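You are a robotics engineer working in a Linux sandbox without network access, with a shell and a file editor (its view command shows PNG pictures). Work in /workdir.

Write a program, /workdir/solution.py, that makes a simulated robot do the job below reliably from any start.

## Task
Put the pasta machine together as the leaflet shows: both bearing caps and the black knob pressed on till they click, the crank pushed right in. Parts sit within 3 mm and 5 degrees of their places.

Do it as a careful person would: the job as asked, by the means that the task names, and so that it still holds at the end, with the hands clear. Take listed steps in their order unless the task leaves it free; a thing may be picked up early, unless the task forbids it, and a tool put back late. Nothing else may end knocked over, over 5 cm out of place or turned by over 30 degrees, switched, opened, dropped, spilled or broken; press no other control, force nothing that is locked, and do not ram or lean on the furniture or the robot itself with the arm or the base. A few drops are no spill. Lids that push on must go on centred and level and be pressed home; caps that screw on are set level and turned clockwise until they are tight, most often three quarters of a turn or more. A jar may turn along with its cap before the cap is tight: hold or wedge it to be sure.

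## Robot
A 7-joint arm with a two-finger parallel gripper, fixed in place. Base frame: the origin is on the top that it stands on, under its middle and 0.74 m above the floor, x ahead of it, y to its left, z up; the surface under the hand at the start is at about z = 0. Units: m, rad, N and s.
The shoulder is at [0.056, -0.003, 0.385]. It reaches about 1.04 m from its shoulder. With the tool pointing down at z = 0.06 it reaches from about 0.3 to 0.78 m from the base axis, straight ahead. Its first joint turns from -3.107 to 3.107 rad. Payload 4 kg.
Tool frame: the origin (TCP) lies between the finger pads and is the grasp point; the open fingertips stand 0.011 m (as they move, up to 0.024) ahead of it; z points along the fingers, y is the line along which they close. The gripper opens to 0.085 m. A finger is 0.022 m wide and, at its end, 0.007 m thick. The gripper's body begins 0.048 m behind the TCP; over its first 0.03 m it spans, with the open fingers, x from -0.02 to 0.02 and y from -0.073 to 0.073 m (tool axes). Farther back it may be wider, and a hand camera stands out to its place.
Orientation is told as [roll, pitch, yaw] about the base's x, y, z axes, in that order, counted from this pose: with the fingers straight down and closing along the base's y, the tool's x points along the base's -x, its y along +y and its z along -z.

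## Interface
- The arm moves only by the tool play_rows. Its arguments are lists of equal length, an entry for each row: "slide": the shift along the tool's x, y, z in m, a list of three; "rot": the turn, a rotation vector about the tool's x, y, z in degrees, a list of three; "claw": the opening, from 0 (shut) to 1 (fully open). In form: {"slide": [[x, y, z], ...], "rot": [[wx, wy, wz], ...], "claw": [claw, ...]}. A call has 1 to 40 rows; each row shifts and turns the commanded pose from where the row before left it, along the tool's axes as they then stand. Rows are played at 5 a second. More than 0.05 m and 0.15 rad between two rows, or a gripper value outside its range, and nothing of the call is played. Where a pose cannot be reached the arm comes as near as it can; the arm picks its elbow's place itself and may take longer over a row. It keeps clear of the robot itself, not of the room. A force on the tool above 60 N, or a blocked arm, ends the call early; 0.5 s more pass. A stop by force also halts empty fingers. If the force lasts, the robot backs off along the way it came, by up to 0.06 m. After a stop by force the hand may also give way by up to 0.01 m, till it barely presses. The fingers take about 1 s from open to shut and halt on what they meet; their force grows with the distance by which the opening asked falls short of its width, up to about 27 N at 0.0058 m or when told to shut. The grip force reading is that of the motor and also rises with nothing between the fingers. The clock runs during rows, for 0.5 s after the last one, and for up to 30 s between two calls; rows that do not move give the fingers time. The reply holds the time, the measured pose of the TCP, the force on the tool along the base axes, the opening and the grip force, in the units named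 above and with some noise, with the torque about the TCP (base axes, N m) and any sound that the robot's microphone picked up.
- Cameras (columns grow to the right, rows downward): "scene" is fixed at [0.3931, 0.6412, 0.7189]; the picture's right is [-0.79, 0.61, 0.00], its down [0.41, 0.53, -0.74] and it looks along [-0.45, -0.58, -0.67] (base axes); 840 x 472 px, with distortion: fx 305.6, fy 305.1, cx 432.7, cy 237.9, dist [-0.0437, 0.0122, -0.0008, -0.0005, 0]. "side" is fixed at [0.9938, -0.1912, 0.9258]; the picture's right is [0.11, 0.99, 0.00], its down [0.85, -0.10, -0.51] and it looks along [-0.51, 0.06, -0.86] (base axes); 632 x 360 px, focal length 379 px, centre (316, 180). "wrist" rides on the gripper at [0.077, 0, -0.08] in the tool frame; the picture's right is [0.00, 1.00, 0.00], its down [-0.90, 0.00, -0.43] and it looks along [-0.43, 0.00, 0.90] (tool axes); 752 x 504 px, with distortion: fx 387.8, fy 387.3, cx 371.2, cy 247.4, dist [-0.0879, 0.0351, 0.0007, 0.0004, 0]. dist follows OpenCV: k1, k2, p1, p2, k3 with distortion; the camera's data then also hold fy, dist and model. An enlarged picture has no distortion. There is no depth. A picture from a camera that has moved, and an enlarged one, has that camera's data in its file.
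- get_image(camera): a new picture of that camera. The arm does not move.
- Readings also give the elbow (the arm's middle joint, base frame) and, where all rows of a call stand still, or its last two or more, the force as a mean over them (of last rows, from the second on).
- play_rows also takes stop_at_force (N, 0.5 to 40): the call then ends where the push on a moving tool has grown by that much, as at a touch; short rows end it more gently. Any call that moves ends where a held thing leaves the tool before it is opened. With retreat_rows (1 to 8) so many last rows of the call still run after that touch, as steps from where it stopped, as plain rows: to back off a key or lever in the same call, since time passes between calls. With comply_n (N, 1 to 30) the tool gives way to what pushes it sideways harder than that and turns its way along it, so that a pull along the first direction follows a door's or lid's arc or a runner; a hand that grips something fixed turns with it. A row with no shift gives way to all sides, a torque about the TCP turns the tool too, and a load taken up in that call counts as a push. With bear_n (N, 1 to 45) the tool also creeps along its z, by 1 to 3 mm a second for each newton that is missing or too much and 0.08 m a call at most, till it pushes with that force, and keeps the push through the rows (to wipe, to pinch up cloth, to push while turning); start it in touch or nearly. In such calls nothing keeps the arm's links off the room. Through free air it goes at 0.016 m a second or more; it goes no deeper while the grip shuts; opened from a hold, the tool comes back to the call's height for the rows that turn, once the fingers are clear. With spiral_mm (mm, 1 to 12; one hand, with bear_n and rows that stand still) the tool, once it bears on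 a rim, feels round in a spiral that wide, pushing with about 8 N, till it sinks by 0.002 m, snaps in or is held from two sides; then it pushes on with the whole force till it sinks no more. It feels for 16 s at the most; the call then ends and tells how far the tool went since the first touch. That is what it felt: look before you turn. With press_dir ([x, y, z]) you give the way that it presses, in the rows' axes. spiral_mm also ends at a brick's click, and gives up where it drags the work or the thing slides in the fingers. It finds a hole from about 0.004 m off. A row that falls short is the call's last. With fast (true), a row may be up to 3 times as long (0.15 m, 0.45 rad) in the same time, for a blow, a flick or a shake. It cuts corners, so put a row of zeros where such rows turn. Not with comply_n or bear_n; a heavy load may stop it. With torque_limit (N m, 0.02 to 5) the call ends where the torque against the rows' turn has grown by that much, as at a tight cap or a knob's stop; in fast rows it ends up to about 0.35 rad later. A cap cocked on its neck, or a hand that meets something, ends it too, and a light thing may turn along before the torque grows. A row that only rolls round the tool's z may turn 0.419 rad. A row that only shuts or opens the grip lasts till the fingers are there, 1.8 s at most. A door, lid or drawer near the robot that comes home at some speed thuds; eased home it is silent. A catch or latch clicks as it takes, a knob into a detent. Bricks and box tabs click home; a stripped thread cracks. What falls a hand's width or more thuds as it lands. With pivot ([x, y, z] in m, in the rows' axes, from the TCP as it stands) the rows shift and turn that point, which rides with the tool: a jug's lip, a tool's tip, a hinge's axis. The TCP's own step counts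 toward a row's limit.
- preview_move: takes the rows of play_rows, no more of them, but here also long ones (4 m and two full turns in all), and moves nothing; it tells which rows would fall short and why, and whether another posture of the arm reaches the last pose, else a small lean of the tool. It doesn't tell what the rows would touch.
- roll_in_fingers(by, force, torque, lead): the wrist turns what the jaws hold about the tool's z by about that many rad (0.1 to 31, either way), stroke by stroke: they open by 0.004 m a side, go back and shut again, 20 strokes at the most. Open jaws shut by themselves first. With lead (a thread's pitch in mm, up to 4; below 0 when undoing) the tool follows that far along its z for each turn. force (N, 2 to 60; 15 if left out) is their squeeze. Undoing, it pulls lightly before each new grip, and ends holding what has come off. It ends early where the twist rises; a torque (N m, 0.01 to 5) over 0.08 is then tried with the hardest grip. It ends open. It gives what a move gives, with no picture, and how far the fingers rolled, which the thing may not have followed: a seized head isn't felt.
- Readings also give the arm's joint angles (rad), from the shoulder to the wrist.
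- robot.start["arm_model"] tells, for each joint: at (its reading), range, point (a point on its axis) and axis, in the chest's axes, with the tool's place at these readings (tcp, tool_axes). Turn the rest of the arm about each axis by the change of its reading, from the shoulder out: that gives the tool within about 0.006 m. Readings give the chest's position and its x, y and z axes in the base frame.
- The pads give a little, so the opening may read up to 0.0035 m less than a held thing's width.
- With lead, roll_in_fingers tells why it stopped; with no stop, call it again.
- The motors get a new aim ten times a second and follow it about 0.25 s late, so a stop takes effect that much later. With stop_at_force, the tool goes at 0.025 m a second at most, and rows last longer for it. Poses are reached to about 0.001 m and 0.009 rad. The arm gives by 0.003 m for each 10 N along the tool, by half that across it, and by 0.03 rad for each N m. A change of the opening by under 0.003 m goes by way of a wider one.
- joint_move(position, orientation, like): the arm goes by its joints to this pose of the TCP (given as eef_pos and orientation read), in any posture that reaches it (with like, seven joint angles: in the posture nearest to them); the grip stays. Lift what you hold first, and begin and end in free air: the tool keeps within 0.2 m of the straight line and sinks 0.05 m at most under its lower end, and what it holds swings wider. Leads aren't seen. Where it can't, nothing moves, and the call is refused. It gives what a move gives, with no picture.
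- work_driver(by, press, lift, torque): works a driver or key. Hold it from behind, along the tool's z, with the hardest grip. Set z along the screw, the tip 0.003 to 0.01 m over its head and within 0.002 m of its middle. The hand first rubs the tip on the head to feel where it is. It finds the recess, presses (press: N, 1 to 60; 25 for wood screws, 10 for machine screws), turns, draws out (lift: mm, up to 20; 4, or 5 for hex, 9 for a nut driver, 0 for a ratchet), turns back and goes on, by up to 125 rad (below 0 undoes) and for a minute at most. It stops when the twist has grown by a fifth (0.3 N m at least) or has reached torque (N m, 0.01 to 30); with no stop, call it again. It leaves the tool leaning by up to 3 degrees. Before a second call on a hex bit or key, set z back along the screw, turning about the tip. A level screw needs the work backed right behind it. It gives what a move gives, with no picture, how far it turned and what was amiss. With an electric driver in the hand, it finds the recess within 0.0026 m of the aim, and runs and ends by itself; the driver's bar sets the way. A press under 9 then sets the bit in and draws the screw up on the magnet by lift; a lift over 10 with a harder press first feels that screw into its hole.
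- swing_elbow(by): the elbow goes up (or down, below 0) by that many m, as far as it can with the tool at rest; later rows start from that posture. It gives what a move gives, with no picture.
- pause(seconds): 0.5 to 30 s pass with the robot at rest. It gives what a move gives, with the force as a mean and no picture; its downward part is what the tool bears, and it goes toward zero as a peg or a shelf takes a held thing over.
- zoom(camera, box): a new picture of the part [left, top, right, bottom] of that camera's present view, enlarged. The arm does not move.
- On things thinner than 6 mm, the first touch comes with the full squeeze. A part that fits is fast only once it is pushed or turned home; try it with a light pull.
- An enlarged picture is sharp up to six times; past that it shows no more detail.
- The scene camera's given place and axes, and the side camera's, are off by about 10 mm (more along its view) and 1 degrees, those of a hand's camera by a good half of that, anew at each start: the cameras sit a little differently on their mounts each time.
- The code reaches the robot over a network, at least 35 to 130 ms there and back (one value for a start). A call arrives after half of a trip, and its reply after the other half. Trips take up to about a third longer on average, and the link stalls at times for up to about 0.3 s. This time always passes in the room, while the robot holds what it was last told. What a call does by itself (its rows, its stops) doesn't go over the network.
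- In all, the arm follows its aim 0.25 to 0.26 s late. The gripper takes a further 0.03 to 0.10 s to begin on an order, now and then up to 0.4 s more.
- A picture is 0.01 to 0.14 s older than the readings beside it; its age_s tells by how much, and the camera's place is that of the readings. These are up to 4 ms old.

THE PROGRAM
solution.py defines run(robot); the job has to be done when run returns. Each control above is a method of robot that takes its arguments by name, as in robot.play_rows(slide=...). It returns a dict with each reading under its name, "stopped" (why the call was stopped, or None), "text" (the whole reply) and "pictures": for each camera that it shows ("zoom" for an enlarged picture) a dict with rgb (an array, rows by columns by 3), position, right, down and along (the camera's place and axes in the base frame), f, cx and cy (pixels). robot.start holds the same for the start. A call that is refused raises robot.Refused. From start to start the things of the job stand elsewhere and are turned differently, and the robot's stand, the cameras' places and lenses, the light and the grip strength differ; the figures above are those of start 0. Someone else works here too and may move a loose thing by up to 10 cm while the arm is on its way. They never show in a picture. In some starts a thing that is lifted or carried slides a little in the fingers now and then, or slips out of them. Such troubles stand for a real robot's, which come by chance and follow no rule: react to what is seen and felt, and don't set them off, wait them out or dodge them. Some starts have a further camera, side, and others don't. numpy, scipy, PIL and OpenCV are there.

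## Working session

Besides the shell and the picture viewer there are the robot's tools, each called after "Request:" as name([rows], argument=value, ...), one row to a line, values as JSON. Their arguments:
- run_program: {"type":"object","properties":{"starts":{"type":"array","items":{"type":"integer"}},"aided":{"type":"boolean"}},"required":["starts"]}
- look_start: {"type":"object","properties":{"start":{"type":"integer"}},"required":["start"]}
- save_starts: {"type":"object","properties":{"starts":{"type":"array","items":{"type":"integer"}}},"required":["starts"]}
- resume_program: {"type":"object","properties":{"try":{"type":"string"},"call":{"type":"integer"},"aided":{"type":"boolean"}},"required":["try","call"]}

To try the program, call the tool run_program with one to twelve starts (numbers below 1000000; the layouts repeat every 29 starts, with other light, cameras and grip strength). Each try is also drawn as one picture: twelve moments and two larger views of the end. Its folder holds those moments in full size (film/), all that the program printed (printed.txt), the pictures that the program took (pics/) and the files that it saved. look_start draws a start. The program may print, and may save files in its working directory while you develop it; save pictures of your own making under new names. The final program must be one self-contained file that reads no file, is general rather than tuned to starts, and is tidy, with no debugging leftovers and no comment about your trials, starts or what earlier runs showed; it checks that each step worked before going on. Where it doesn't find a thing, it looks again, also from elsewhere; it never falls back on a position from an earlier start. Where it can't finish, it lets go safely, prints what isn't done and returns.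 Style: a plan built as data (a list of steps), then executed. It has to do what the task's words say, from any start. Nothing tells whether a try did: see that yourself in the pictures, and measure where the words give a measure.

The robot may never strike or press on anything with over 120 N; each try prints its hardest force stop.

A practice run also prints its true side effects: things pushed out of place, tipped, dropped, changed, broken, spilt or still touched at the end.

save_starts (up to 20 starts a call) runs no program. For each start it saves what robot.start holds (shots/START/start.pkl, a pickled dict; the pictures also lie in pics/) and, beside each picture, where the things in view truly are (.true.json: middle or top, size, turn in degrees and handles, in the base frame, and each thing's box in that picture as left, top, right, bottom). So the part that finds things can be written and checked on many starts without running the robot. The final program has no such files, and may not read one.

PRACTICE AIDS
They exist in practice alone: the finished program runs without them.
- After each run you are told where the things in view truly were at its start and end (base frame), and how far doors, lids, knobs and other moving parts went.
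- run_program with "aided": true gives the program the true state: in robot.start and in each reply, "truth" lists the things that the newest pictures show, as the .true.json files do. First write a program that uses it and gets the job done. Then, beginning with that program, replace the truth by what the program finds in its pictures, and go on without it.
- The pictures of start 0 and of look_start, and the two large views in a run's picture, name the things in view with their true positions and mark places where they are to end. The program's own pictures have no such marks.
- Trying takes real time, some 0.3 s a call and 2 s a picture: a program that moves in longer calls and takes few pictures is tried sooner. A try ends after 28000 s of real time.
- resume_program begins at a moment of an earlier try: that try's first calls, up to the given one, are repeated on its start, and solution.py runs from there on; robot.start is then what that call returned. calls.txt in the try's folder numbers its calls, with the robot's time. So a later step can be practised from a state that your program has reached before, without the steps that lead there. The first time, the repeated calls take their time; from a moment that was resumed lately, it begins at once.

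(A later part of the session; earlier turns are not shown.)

Request:
run_program(starts=[58,59,61,62,63,66])

```text
start 58: the program ran to its end; ended at 845 s after 528 calls; force stops 0; side effects: none; picture: runs/029_start58/film.png
truly, at the start (base frame, m): crumb tray middle [0.391, 0.101, 0.01], turned 142.0 degrees; scraper middle [0.745, -0.231, 0.012], turned 124.0 degrees; steel roller middle [0.66, -0.338, 0.02], turned 40.0 degrees; scraper middle [0.703, -0.27, 0.012], turned 138.0 degrees; steel roller middle [0.615, -0.376, 0.02], turned 40.0 degrees; hopper middle [0.582, -0.459, 0.023], turned 129.0 degrees; hopper lid middle [0.325, 0.04, 0.017], turned 143.0 degrees; noodle attachment middle [0.223, 0.017, 0.026], turned 130.0 degrees; crank middle [0.187, -0.269, 0.009], turned 138.0 degrees; bearing cap middle [0.545, -0.098, 0.021], turned -151.0 degrees; bearing cap middle [0.571, -0.031, 0.021], turned -151.0 degrees; gap knob middle [0.623, -0.089, 0.01], turned -47.0 degrees
truly, at the end (base frame, m): crumb tray middle [0.436, -0.181, 0.02], turned -45.0 degrees; scraper middle [0.444, -0.171, 0.078], turned 135.0 degrees; steel roller middle [0.444, -0.171, 0.095], turned -135.0 degrees; scraper middle [0.426, -0.19, 0.078], turned 135.0 degrees; steel roller middle [0.425, -0.19, 0.095], turned 45.0 degrees; hopper middle [0.435, -0.18, 0.136], turned 135.0 degrees; hopper lid middle [0.435, -0.18, 0.169], turned -45.0 degrees; noodle attachment middle [0.485, -0.129, 0.066], turned 135.0 degrees; crank middle [0.33, -0.055, 0.056], turned 135.0 degrees; bearing cap middle [0.494, -0.24, 0.122], turned 135.0 degrees; bearing cap middle [0.376, -0.121, 0.122], turned 135.0 degrees; gap knob middle [0.523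, -0.269, 0.105], turned -78.0 degrees; pasta machine frame middle [0.455, -0.172, 0.058], turned 135.0 degrees; roller rest middle [0.638, -0.357, 0.007], turned 130.0 degrees; leaflet middle [0.394, -0.508, 0.133], turned 132.0 degrees
The pasta machine is put together.

start 59: the program ran to its end; ended at 881 s after 572 calls; force stops 0; side effects: none; picture: runs/029_start59/film.png
truly, at the start (base frame, m): crumb tray middle [0.405, 0.116, 0.01], turned 133.0 degrees; scraper middle [0.76, -0.251, 0.012], turned 130.0 degrees; steel roller middle [0.678, -0.342, 0.02], turned 45.0 degrees; scraper middle [0.727, -0.302, 0.012], turned 129.0 degrees; steel roller middle [0.635, -0.384, 0.02], turned 45.0 degrees; hopper middle [0.559, -0.495, 0.023], turned 150.0 degrees; hopper lid middle [0.296, 0.062, 0.017], turned 133.0 degrees; noodle attachment middle [0.19, 0.026, 0.026], turned 129.0 degrees; crank middle [0.158, -0.159, 0.009], turned 129.0 degrees; bearing cap middle [0.579, -0.044, 0.021], turned -148.0 degrees; bearing cap middle [0.502, -0.039, 0.021], turned -140.0 degrees; gap knob middle [0.612, -0.154, 0.01], turned -25.0 degrees; pasta machine frame middle [0.455, -0.172, 0.058], turned 135.0 degrees; roller rest middle [0.657, -0.363, 0.007], turned 135.0 degrees
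truly, at the end (base frame, m): crumb tray middle [0.436, -0.18, 0.02], turned -45.0 degrees; scraper middle [0.445, -0.171, 0.078], turned -45.0 degrees; steel roller middle [0.445, -0.171, 0.095], turned -135.0 degrees; scraper middle [0.426, -0.19, 0.078], turned 135.0 degrees; steel roller middle [0.425, -0.19, 0.095], turned 45.0 degrees; hopper middle [0.434, -0.18, 0.136], turned 135.0 degrees; hopper lid middle [0.435, -0.18, 0.169], turned -45.0 degrees; noodle attachment middle [0.486, -0.129, 0.066], turned 135.0 degrees; crank middle [0.33, -0.055, 0.056], turned 135.0 degrees; bearing cap middle [0.376, -0.121, 0.122], turned 135.0 degrees; bearing cap middle [0.494, -0.24, 0.122], turned 135.0 degrees; gap knob middle [0.523, -0.269, 0.105], turned -62.0 degrees; pasta machine frame middle [0.455, -0.172, 0.058], turned 135.0 degrees; roller rest middle [0.657, -0.363, 0.007], turned 135.0 degrees; leaflet middle [0.286, -0.475, 0.133], turned 137.0 degrees
42 TROUBLE crumb tray bet - it is not where it was
The pasta machine is put together.

start 61: the program ran to its end; ended at 5246 s after 2046 calls; force stops 0; side effects: none; picture: runs/029_start61/film.png
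truly, at the start (base frame, m): crumb tray middle [0.342, 0.151, 0.01], turned 125.0 degrees; scraper middle [0.781, -0.273, 0.012], turned 149.0 degrees; steel roller middle [0.666, -0.322, 0.02], turned 48.0 degrees; scraper middle [0.718, -0.297, 0.012], turned 134.0 degrees; steel roller middle [0.625, -0.366, 0.02], turned 48.0 degrees; hopper middle [0.599, -0.474, 0.023], turned 128.0 degrees; hopper lid middle [0.331, 0.029, 0.017], turned 131.0 degrees; noodle attachment middle [0.238, 0.003, 0.026], turned 133.0 degrees; crank middle [0.137, -0.2, 0.009], turned 144.0 degrees; bearing cap middle [0.554, -0.072, 0.021], turned -129.0 degrees; bearing cap middle [0.438, 0.029, 0.021], turned -147.0 degrees; gap knob middle [0.645, -0.112, 0.01], turned -47.0 degrees; pasta machine frame middle [0.455, -0.172, 0.058], turned 135.0 degrees
truly, at the end (base frame, m): crumb tray middle [0.435, -0.18, 0.02], turned -45.0 degrees; scraper middle [0.444, -0.171, 0.078], turned -45.0 degrees; steel roller middle [0.444, -0.171, 0.095], turned -135.0 degrees; scraper middle [0.426, -0.191, 0.078], turned 135.0 degrees; steel roller middle [0.426, -0.19, 0.095], turned 45.0 degrees; hopper middle [0.435, -0.18, 0.136], turned 135.0 degrees; hopper lid middle [0.435, -0.181, 0.169], turned 135.0 degrees; noodle attachment middle [0.485, -0.129, 0.066], turned 135.0 degrees; crank middle [0.321, -0.055, 0.055], turned 136.0 degrees; bearing cap middle [0.376, -0.121, 0.122], turned 135.0 degrees; bearing cap middle [0.494, -0.24, 0.122], turned 135.0 degrees; gap knob middle [0.662, -0.107, 0.01], turned -52.0 degrees; pasta machine frame middle [0.455, -0.172, 0.058], turned 135.0 degrees; roller rest middle [0.646, -0.344, 0.007], turned 138.0 degrees; leaflet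 middle [0.399, -0.563, 0.133], turned 128.0 degrees
255 TROUBLE left bearing c - it slipped out of the fingers
312 TROUBLE left bearing c - the fingers met something on their way
368 TROUBLE left bearing c - the fingers met something on their way
422 TROUBLE left bearing c - the fingers met something on their way
479 TROUBLE left bearing c - the fingers met something on their way
533 TROUBLE left bearing c - the fingers met something on their way
650 TROUBLE right bearing  - it is not where it was
911 TROUBLE crank right in - it is not to be seen at its place
1035 TROUBLE crank right in - it was not found
1161 TROUBLE crank right in - it was not found
1287 TROUBLE crank right in - it was not found
1412 TROUBLE crank right in - it was not found
1538 TROUBLE crank right in - it was not found
1665 TROUBLE crank right in - it was not found
1790 TROUBLE crank right in - it was not found
1916 TROUBLE crank right in - it was not found
2045 TROUBLE crank right in - it was not found
Not done: crank right into its socket (it was not found).
Not done: knob on till it clicks.

start 62: the program ran to its end; ended at 4170 s after 1666 calls; force stops 0; side effects: none; picture: runs/029_start62/film.png
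truly, at the start (base frame, m): crumb tray middle [0.377, 0.093, 0.01], turned 136.0 degrees; scraper middle [0.78, -0.253, 0.012], turned 137.0 degrees; steel roller middle [0.658, -0.342, 0.02], turned 43.0 degrees; scraper middle [0.73, -0.277, 0.012], turned 134.0 degrees; steel roller middle [0.614, -0.383, 0.02], turned 43.0 degrees; hopper middle [0.584, -0.46, 0.023], turned 134.0 degrees; hopper lid middle [0.326, 0.016, 0.017], turned 133.0 degrees; noodle attachment middle [0.25, -0.024, 0.026], turned 134.0 degrees; crank middle [0.198, -0.252, 0.009], turned 135.0 degrees; bearing cap middle [0.565, -0.051, 0.021], turned -137.0 degrees; bearing cap middle [0.466, -0.011, 0.021], turned -145.0 degrees; gap knob middle [0.616, -0.089, 0.01], turned -25.0 degrees; pasta machine frame middle [0.455, -0.173, 0.058], turned 135.0 degrees
truly, at the end (base frame, m): crumb tray middle [0.435, -0.18, 0.02], turned -45.0 degrees; scraper middle [0.444, -0.17, 0.078], turned 135.0 degrees; steel roller middle [0.445, -0.172, 0.095], turned -135.0 degrees; scraper middle [0.425, -0.19, 0.078], turned 135.0 degrees; steel roller middle [0.425, -0.19, 0.095], turned 45.0 degrees; hopper middle [0.435, -0.18, 0.136], turned 135.0 degrees; hopper lid middle [0.435, -0.179, 0.169], turned -45.0 degrees; noodle attachment middle [0.485, -0.129, 0.066], turned 135.0 degrees; crank middle [0.32, -0.055, 0.055], turned 136.0 degrees; bearing cap middle [0.375, -0.121, 0.122], turned 134.0 degrees; bearing cap middle [0.494, -0.24, 0.122], turned 135.0 degrees; gap knob middle [0.616, -0.089, 0.01], turned -25.0 degrees; pasta machine frame middle [0.455, -0.173, 0.058], turned 135.0 degrees; roller rest middle [0.637, -0.362, 0.007], turned 133.0 degrees; leaflet middle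 [0.441, -0.561, 0.133], turned 140.0 degrees
139 TROUBLE front scraper  - it slipped out of the fingers
533 TROUBLE crank right in - it is not to be seen at its place
658 TROUBLE crank right in - it was not found
785 TROUBLE crank right in - it was not found
911 TROUBLE crank right in - it was not found
1037 TROUBLE crank right in - it was not found
1163 TROUBLE crank right in - it was not found
1288 TROUBLE crank right in - it was not found
1413 TROUBLE crank right in - it was not found
1539 TROUBLE crank right in - it was not found
1665 TROUBLE crank right in - it was not found
Not done: crank right into its socket (it was not found).
Not done: knob on till it clicks.

start 63: the program ran to its end; ended at 738 s after 526 calls; force stops 0; side effects: none; picture: runs/029_start63/film.png
truly, at the start (base frame, m): crumb tray middle [0.372, 0.121, 0.01], turned 130.0 degrees; scraper middle [0.767, -0.26, 0.012], turned 142.0 degrees; steel roller middle [0.656, -0.342, 0.02], turned 55.0 degrees; scraper middle [0.715, -0.307, 0.012], turned 140.0 degrees; steel roller middle [0.622, -0.391, 0.02], turned 55.0 degrees; hopper middle [0.483, -0.378, 0.023], turned 134.0 degrees; hopper lid middle [0.313, 0.043, 0.017], turned 133.0 degrees; noodle attachment middle [0.242, 0.008, 0.026], turned 135.0 degrees; crank middle [0.182, -0.107, 0.009], turned 114.0 degrees; bearing cap middle [0.588, -0.085, 0.021], turned -135.0 degrees; bearing cap middle [0.473, 0.033, 0.021], turned -142.0 degrees; gap knob middle [0.682, -0.157, 0.01], turned -70.0 degrees; leaflet middle [0.34, -0.481, 0.133], turned 134.0 degrees; pasta machine frame middle [0.455, -0.172, 0.058], turned 135.0 degrees; roller rest middle [0.639, -0.366, 0.007], turned 145.0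 degrees
truly, at the end (base frame, m): crumb tray middle [0.435, -0.181, 0.02], turned -45.0 degrees; scraper middle [0.444, -0.171, 0.078], turned -45.0 degrees; steel roller middle [0.445, -0.172, 0.095], turned -135.0 degrees; scraper middle [0.425, -0.19, 0.078], turned 135.0 degrees; steel roller middle [0.425, -0.19, 0.095], turned 45.0 degrees; hopper middle [0.436, -0.18, 0.136], turned 135.0 degrees; hopper lid middle [0.436, -0.181, 0.169], turned -45.0 degrees; noodle attachment middle [0.486, -0.13, 0.066], turned 135.0 degrees; crank middle [0.329, -0.056, 0.056], turned 135.0 degrees; bearing cap middle [0.376, -0.121, 0.122], turned 135.0 degrees; bearing cap middle [0.494, -0.24, 0.122], turned 135.0 degrees; gap knob middle [0.523, -0.269, 0.105], turned -101.0 degrees; pasta machine frame middle [0.455, -0.172, 0.058], turned 135.0 degrees; roller rest middle [0.639, -0.367, 0.007], turned 144.0 degrees; leaflet middle [0.34, -0.481, 0.133], turned 134.0 degrees
The pasta machine is put together.

start 66: the program ran to its end; ended at 3909 s after 1601 calls; force stops 0; side effects: none; picture: runs/029_start66/film.png
truly, at the start (base frame, m): crumb tray middle [0.396, 0.096, 0.01], turned 127.0 degrees; scraper middle [0.756, -0.234, 0.012], turned 147.0 degrees; steel roller middle [0.646, -0.327, 0.02], turned 60.0 degrees; scraper middle [0.712, -0.282, 0.012], turned 138.0 degrees; steel roller middle [0.616, -0.378, 0.02], turned 60.0 degrees; hopper middle [0.534, -0.47, 0.023], turned 125.0 degrees; hopper lid middle [0.329, 0.032, 0.017], turned 131.0 degrees; noodle attachment middle [0.231, -0.012, 0.026], turned 138.0 degrees; crank middle [0.194, -0.111, 0.009], turned 130.0 degrees; bearing cap middle [0.54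, -0.082, 0.021], turned -116.0 degrees; bearing cap middle [0.513, -0.001, 0.021], turned -142.0 degrees; gap knob middle [0.617, -0.134, 0.01], turned -43.0 degrees; leaflet middle [0.26, -0.454, 0.133], turned 131.0 degrees; pasta machine frame middle [0.455, -0.173, 0.058], turned 135.0 degrees
truly, at the end (base frame, m): crumb tray middle [0.435, -0.181, 0.02], turned 135.0 degrees; scraper middle [0.444, -0.17, 0.078], turned 135.0 degrees; steel roller middle [0.444, -0.171, 0.095], turned -135.0 degrees; scraper middle [0.425, -0.19, 0.078], turned 135.0 degrees; steel roller middle [0.425, -0.19, 0.095], turned 45.0 degrees; hopper middle [0.435, -0.18, 0.136], turned 135.0 degrees; hopper lid middle [0.435, -0.18, 0.169], turned 135.0 degrees; noodle attachment middle [0.486, -0.13, 0.066], turned 135.0 degrees; crank middle [0.32, -0.054, 0.055], turned 136.0 degrees; bearing cap middle [0.375, -0.121, 0.122], turned 135.0 degrees; bearing cap middle [0.494, -0.24, 0.122], turned 135.0 degrees; gap knob middle [0.617, -0.134, 0.01], turned -43.0 degrees; pasta machine frame middle [0.455, -0.173, 0.058], turned 135.0 degrees; roller rest middle [0.631, -0.352, 0.007], turned 150.0 degrees; leaflet middle [0.26, -0.454, 0.133], turned 131.0 degrees
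481 TROUBLE crank right in - it is not to be seen at its place
605 TROUBLE crank right in - it was not found
729 TROUBLE crank right in - it was not found
853 TROUBLE crank right in - it was not found
977 TROUBLE crank right in - it was not found
1102 TROUBLE crank right in - it was not found
1226 TROUBLE crank right in - it was not found
1351 TROUBLE crank right in - it was not found
1476 TROUBLE crank right in - it was not found
1600 TROUBLE crank right in - it was not found
Not done: crank right into its socket (it was not found).
Not done: knob on till it clicks.
```

```bash
cd /workdir && grep -v "s find\|s travel" runs/029_start66/log.txt | awk '/STEP crank/{f=1} f' | head -48 | cut -c1-260
```

```text
 439 602s STEP crank right into its socket
 439 602s grip 2.72 6.33 <[33.27 -0.   19.79] [180.   5. 180.]> [-0.67  0.93  0.    2.46  0.73 -0.11 -0.92] [-0.29  0.62  0.    2.29 -0.13  0.32 -0.37]
 444 612s look crank<[ 262.54 -135.52    5.08] [ -2.39  -4.8  129.9 ]> #93 0.69 [[ 0.88  0.82 -0.02] [-0.01  0.    0.05]]
 450 619s look crank<[ 262.38 -135.66    5.05] [ -2.37  -4.8  129.63]> #94 0.60 [[-0.05  0.18 -0.01] [-0.01  0.02 -0.26]]
 453 623s closed 10.20 29.30 [0.0, 0.3, 0.3] [[-0.32  0.15  0.49] [-0.18  0.18  0.23]] [-0.81  0.95 -0.19  2.46 -0.72 -0.13  0.51]
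 455 624s confirm 0.59 [[-0.41 -0.04 -0.03] [-0.03  0.01  0.42]] 0.63 [[-3.33  0.04 -1.47] [ 0.07 -0.24  0.05]]
 455 624s held crank<[ 262.01 -135.91   14.51] [ -2.39  -4.69 129.21]> #95 0.59 [[-0.41 -0.04 -0.03] [-0.03  0.01  0.42]] 10.20 [-0.3, 0.4, -0.7]
 460 632s confirm 0.68 [[-0.31 -0.12 -0.03] [-0.09  0.01  0.15]] 0.79 [[-0.59 -0.07  0.96] [-1.11  0.99  0.17]]
 460 632s held crank<[345.33 -72.34  95.41] [  0.87   0.96 134.94]> #96 0.79 [[-0.59 -0.07  0.96] [-1.11  0.99  0.17]] 10.20 [-0.6, -0.5, -1.4]
 460 632s confirm 0.88 [[-0.11 -0.18 -0.02] [0.   0.   0.08]] 0.92 [[-0.18 -0.15 -0.14] [0.03 0.06 0.09]]
 460 632s local [[-0.18 -0.15 -0.14] [0.03 0.06 0.09]] 0.92
 462 634s confirm 0.77 [[0.08 0.   0.04] [ 0.01  0.01 -0.02]] 0.77 [[ 0.44 -0.06  0.02] [-0.04 -0.18  0.14]]
 462 634s held crank<[353.78 -78.69  94.89] [ -0.11  -0.07 134.98]> #97 0.77 [[0.08 0.   0.04] [ 0.01  0.01 -0.02]] 10.20 [-0.3, -0.1, -1.1]
 469 640s confirm 0.70 [[0.04 0.14 0.02] [-0.02  0.    0.02]] 0.73 [[0.69 0.05 0.28] [ 0.04 -1.54  0.36]]
 469 640s held crank<[358.   -84.57  94.53] [  0.08   0.05 135.26]> #98 0.70 [[0.04 0.14 0.02] [-0.02  0.    0.02]] 10.20 [0.1, -0.3, -0.6]
 469 640s entered 18 [[14.87  0.26 -0.48] [0.09 0.07 0.21]] 
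 472 643s confirm 0.74 [[ 0.11 -0.19  0.09] [ 0.13  0.02 -0.  ]] 0.74 [[-0.53  0.11  1.96] [ 0.16 -2.81 -0.12]]
 472 643s held crank<[370.45 -96.1   94.79] [  0.07  -0.04 135.26]> #99 0.74 [[ 0.11 -0.19  0.09] [ 0.13  0.02 -0.  ]] 10.20 [-0.5, -0.6, -0.7]
 472 643s down [[-2.09 -0.38 -0.22] [ 0.08 -0.02  0.21]]  [-0.33  0.62 -0.02  2.27 -0.14  0.34 -0.33]
 473 644s open 18.00 [-0.5, -0.4, 0.0] 
 481 654s confirm 0.75 [[-0.17  0.5  -0.03] [ 0.    0.   -0.11]] 0.78 [[-0.15  0.7  -0.25] [ 0.12 -0.   -0.13]]
 481 654s local [[-0.17  0.5  -0.03] [ 0.    0.   -0.11]] 0.75
 481 654s confirm 0.41 [[-0.42  0.9  -0.09] [ 0.86 -0.91  0.41]] 0.75 [[9.32 0.73 2.22] [ 6.15 -0.66  3.85]]
 481 654s seated crank<[373.32 -99.37  94.11] [-89.15   0.39 135.96]> #100 #101 0.41 [[-0.42  0.9  -0.09] [ 0.86 -0.91  0.41]]
 481 654s TROUBLE it is not to be seen at its place 
 484 659s frame check 0.81 (1.00 0.09)
 489 667s stock gap knob<[ 617.1  -132.94    0.  ] [  0.     0.   135.01]> astray crank<[372.95 -99.13  95.01] [-90.01  -0.02 135.05]>
 506 693s sighting crank<[ 181.47 -258.97   93.34] [-72.08   2.92 -54.6 ]> 25.00 0.14 -20.32 #102 #103
 506 693s sighting crank<[ 201.35 -242.06    7.04] [114.46   0.59 -53.98]> 20.00 0.14 -16.63
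 506 693s sighting crank<[ 197.22 -244.21   16.54] [109.41  -0.21 -51.69]> 15.00 0.09 -9.73
 506 693s sighting crank<[ 203.49 -239.74    8.21] [103.54   1.71 -59.33]> 13.50 0.09 -13.84
 524 746s sighting crank<[393.77 233.54  37.74] [ 99.15  15.37 -40.19]> -105.50 -0.79 23.73 #104 #105
 524 746s sighting crank<[424.23 206.87  50.14] [113.54   9.02 -43.44]> -107.50 -0.71 30.00
 524 746s sighting crank<[436.52 246.24  27.34] [139.63  11.62 -38.12]> -109.00 -0.77 16.74
 524 746s sighting crank<[490.71 131.43  59.91] [-89.44 -11.49 131.  ]> -110.00 -0.75 -0.64
 541 801s sighting crank<[ 871.6  -277.77   -0.03] [ 91.4    0.16 -45.04]> -25.50 -0.21 -5.07 #106 #107
 541 801s sighting crank<[ 870.88 -480.58   71.26] [-147.62   11.91   17.65]> -30.50 -0.55 6.16
 541 801s sighting crank<[ 874.18 -477.83   71.74] [-153.06   15.17   19.41]> -30.50 -0.51 5.78
 541 801s sighting crank<[1003.23 -477.72   11.59] [ -24.94  -19.24 -166.29]> -33.50 -0.49 -0.94
 556 848s sighting crank<[167.57 362.89  40.38] [-158.07   11.67 -152.23]> -26.00 -0.26 -18.39 #108 #109
 556 848s sighting crank<[143.73 425.12  12.6 ] [  22.14   10.05 -154.44]> -36.00 -0.34 -1.61
 556 848s sighting crank<[136.47 420.59  11.55] [  27.55   10.92 -155.12]> -39.00 -0.39 -3.38
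 556 848s sighting crank<[137.68 416.17  14.69] [  29.33    7.15 -144.47]> -53.50 -0.52 8.26
 571 902s sighting crank<[ 196.02 -244.92   17.34] [122.27   3.07 -49.24]> 16.50 0.08 -20.89 #110 #111
 571 902s sighting crank<[ 170.22 -270.62   82.51] [-61.83   2.55 -49.76]> 15.50 0.07 -19.46
 571 902s sighting crank<[ 157.35 -278.77   28.  ] [ 30.22   1.66 -49.97]> -15.50 -0.08 -39.43
 571 902s sighting crank<[ 204.04 -239.67   68.94] [-144.13    1.81  -47.46]> -21.00 -0.10 -40.75
 588 950s sighting crank<[ 275.54 -405.75   90.12] [-115.56   -0.02  122.45]> 28.50 0.08 -11.45 #112 #113
```

```bash
cd /workdir && for s in 58 59 63 61 62; do echo == $s; grep -v "s find\|s travel" runs/029_start$s/log.txt | awk '/STEP crank/{f=1} f' | grep "s grip\|down\|seated\|regrip\|pushed\|open" | head -7 | cut -c1-240; done; cat tmp/sh.py
```

```text
== 58
 425 675s grip 9.70 0.07 <[35.    0.   19.01] [180.   0.   0.]> [-1.    0.89  0.    2.2  -0.13  0.14 -2.75] [-0.24  0.6   0.    2.37 -0.    0.18  2.6 ]
 456 743s down [[-2.04  0.27  0.44] [-0.37 -0.05 -0.17]]  [-0.28  0.6  -0.04  2.37  0.12  0.17  2.5 ]
 457 745s open 17.80 [0.7, -0.3, -0.1] 
 465 760s seated crank<[366.87 -92.89  95.36] [-82.87   4.11 136.16]> #100 #101 0.86 [[ 8.86 -0.62  0.14] [ 7.09 -0.89  4.17]]
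 475 777s regrip 10.10 [1.4, 2.2, 0.1] <[109.86 -13.36  95.62] [-89.96   4.11   1.15]>
 479 784s pushed [[ 0.11  0.45 -0.46] [ 0.17 -0.35  0.04]] [-1.5, 0.3, -0.4] stopped in row 20: TOUCH
 488 796s seated crank<[372.41 -98.48  95.61] [-91.09   2.79 134.68]> #102 #103 0.84 [[ 1.   -0.87  0.18] [-1.07  0.31  2.79]]
== 59
 474 758s grip 2.68 6.33 <[33.27 -0.   19.79] [180.   5. 180.]> [-0.9   0.92  0.    2.43  0.81 -0.06 -0.81] [-0.29  0.62  0.    2.29 -0.13  0.32 -0.37]
 506 796s down [[-3.87  0.14  0.53] [-0.06  0.31 -0.17]]  [-0.32  0.63 -0.01  2.25 -0.14  0.36 -0.33]
 507 797s open 18.30 [0.8, -0.6, -0.8] 
 515 807s seated crank<[367.83 -93.97  95.62] [-84.93   3.83 135.82]> #107 #108 0.86 [[ 7.34 -0.49 -0.05] [ 5.05 -0.65  3.87]]
 520 819s regrip 10.00 [-1.2, 0.0, 0.7] <[108.34 -13.55  95.49] [-89.97   3.84   0.82]>
 522 824s pushed [[ 0.02  0.69 -0.15] [ 0.36 -0.37 -0.17]] [-1.7, 1.0, -0.4] stopped in row 19: TOUCH
 531 835s seated crank<[372.43 -98.6   95.8 ] [-90.76   2.69 134.75]> #109 #110 0.86 [[ 0.82 -0.67 -0.03] [-0.75  0.23  2.7 ]]
== 63
 427 613s grip 4.04 6.31 <[31.4  -0.   20.42] [180.  10. 180.]> [-0.82  0.94  0.    2.42 -1.44  0.13  1.11] [-0.33  0.64  0.    2.21 -0.17  0.45 -0.29]
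 459 651s down [[-1.69 -0.14 -0.7 ] [-0.07 -0.19  0.1 ]]  [-0.33  0.66  0.01  2.16 -0.15  0.52 -0.3 ]
 460 652s open 18.20 [-1.8, 2.0, 1.7] 
 468 664s seated crank<[367.35 -93.74  95.9 ] [-82.79   3.78 136.33]> #99 #100 0.85 [[ 8.09 -0.7  -0.2 ] [ 7.16 -1.04  3.85]]
 477 678s regrip 10.20 [-0.5, 0.7, -0.6] <[109.09 -13.7   95.7 ] [-89.95   3.77   1.28]>
 481 685s pushed [[0.24 0.13 0.5 ] [ 0.04  0.03 -0.24]] [0.5, 1.3, -0.4] stopped in row 18: TOUCH
 490 696s seated crank<[371.86 -99.16  95.58] [-89.51   2.77 135.02]> #101 #102 0.86 [[ 1.08 -0.37  0.44] [0.49 0.04 2.76]]
== 61
 866 1820s grip 2.29 6.39 <[35.   -0.   19.01] [180.   0. 180.]> [-1.01  0.92  0.    2.48  0.04 -0.17  0.36] [-0.24  0.6   0.    2.37 -0.    0.18 -0.54]
 902 1862s down [[-1.96 -1.02 -0.5 ] [-0.47  0.02 -0.01]]  [-0.23  0.6   0.02  2.35 -0.01  0.2  -0.53]
 903 1863s open 18.00 [-0.6, -1.0, -0.3] 
 911 1873s seated crank<[372.79 -99.55  94.63] [-90.03   0.85 135.09]> #148 #149 0.31 [[-0.09  0.34  0.56] [-0.02 -0.06  0.86]]
== 62
 494 828s grip 1.96 6.33 <[33.27 -0.   19.79] [180.   5. 180.]> [-0.95  0.91  0.    2.13 -0.05  0.28  0.21] [-0.29  0.62  0.    2.29 -0.13  0.32 -0.37]
 524 865s down [[-2.45 -0.1  -0.6 ] [-0.38  0.16  0.24]]  [-0.31  0.62 -0.02  2.28 -0.1   0.33 -0.38]
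 525 866s open 18.40 [-0.3, 0.2, -0.4] 
 533 877s seated crank<[372.38 -98.77  93.9 ] [-90.48   0.57 135.44]> #111 #112 0.38 [[0.62 0.95 0.27] [-0.47 -0.38  0.51]]
import sys,glob,cv2,numpy as np
d='/workdir/runs/%s_start%s'%(sys.argv[1].split('_')[0],sys.argv[1].split('_')[1].replace('start',''))
ims=[cv2.imread('%s/o%03d.jpg'%(d,int(a))) for a in sys.argv[2:]]
ims=[cv2.resize(i,(752,504)) for i in ims]
while len(ims)%2: ims.append(ims[0]*0)
cv2.imwrite('/workdir/tmp/a.png',np.vstack([np.hstack(ims[i:i+2]) for i in range(0,len(ims),2)]))
```

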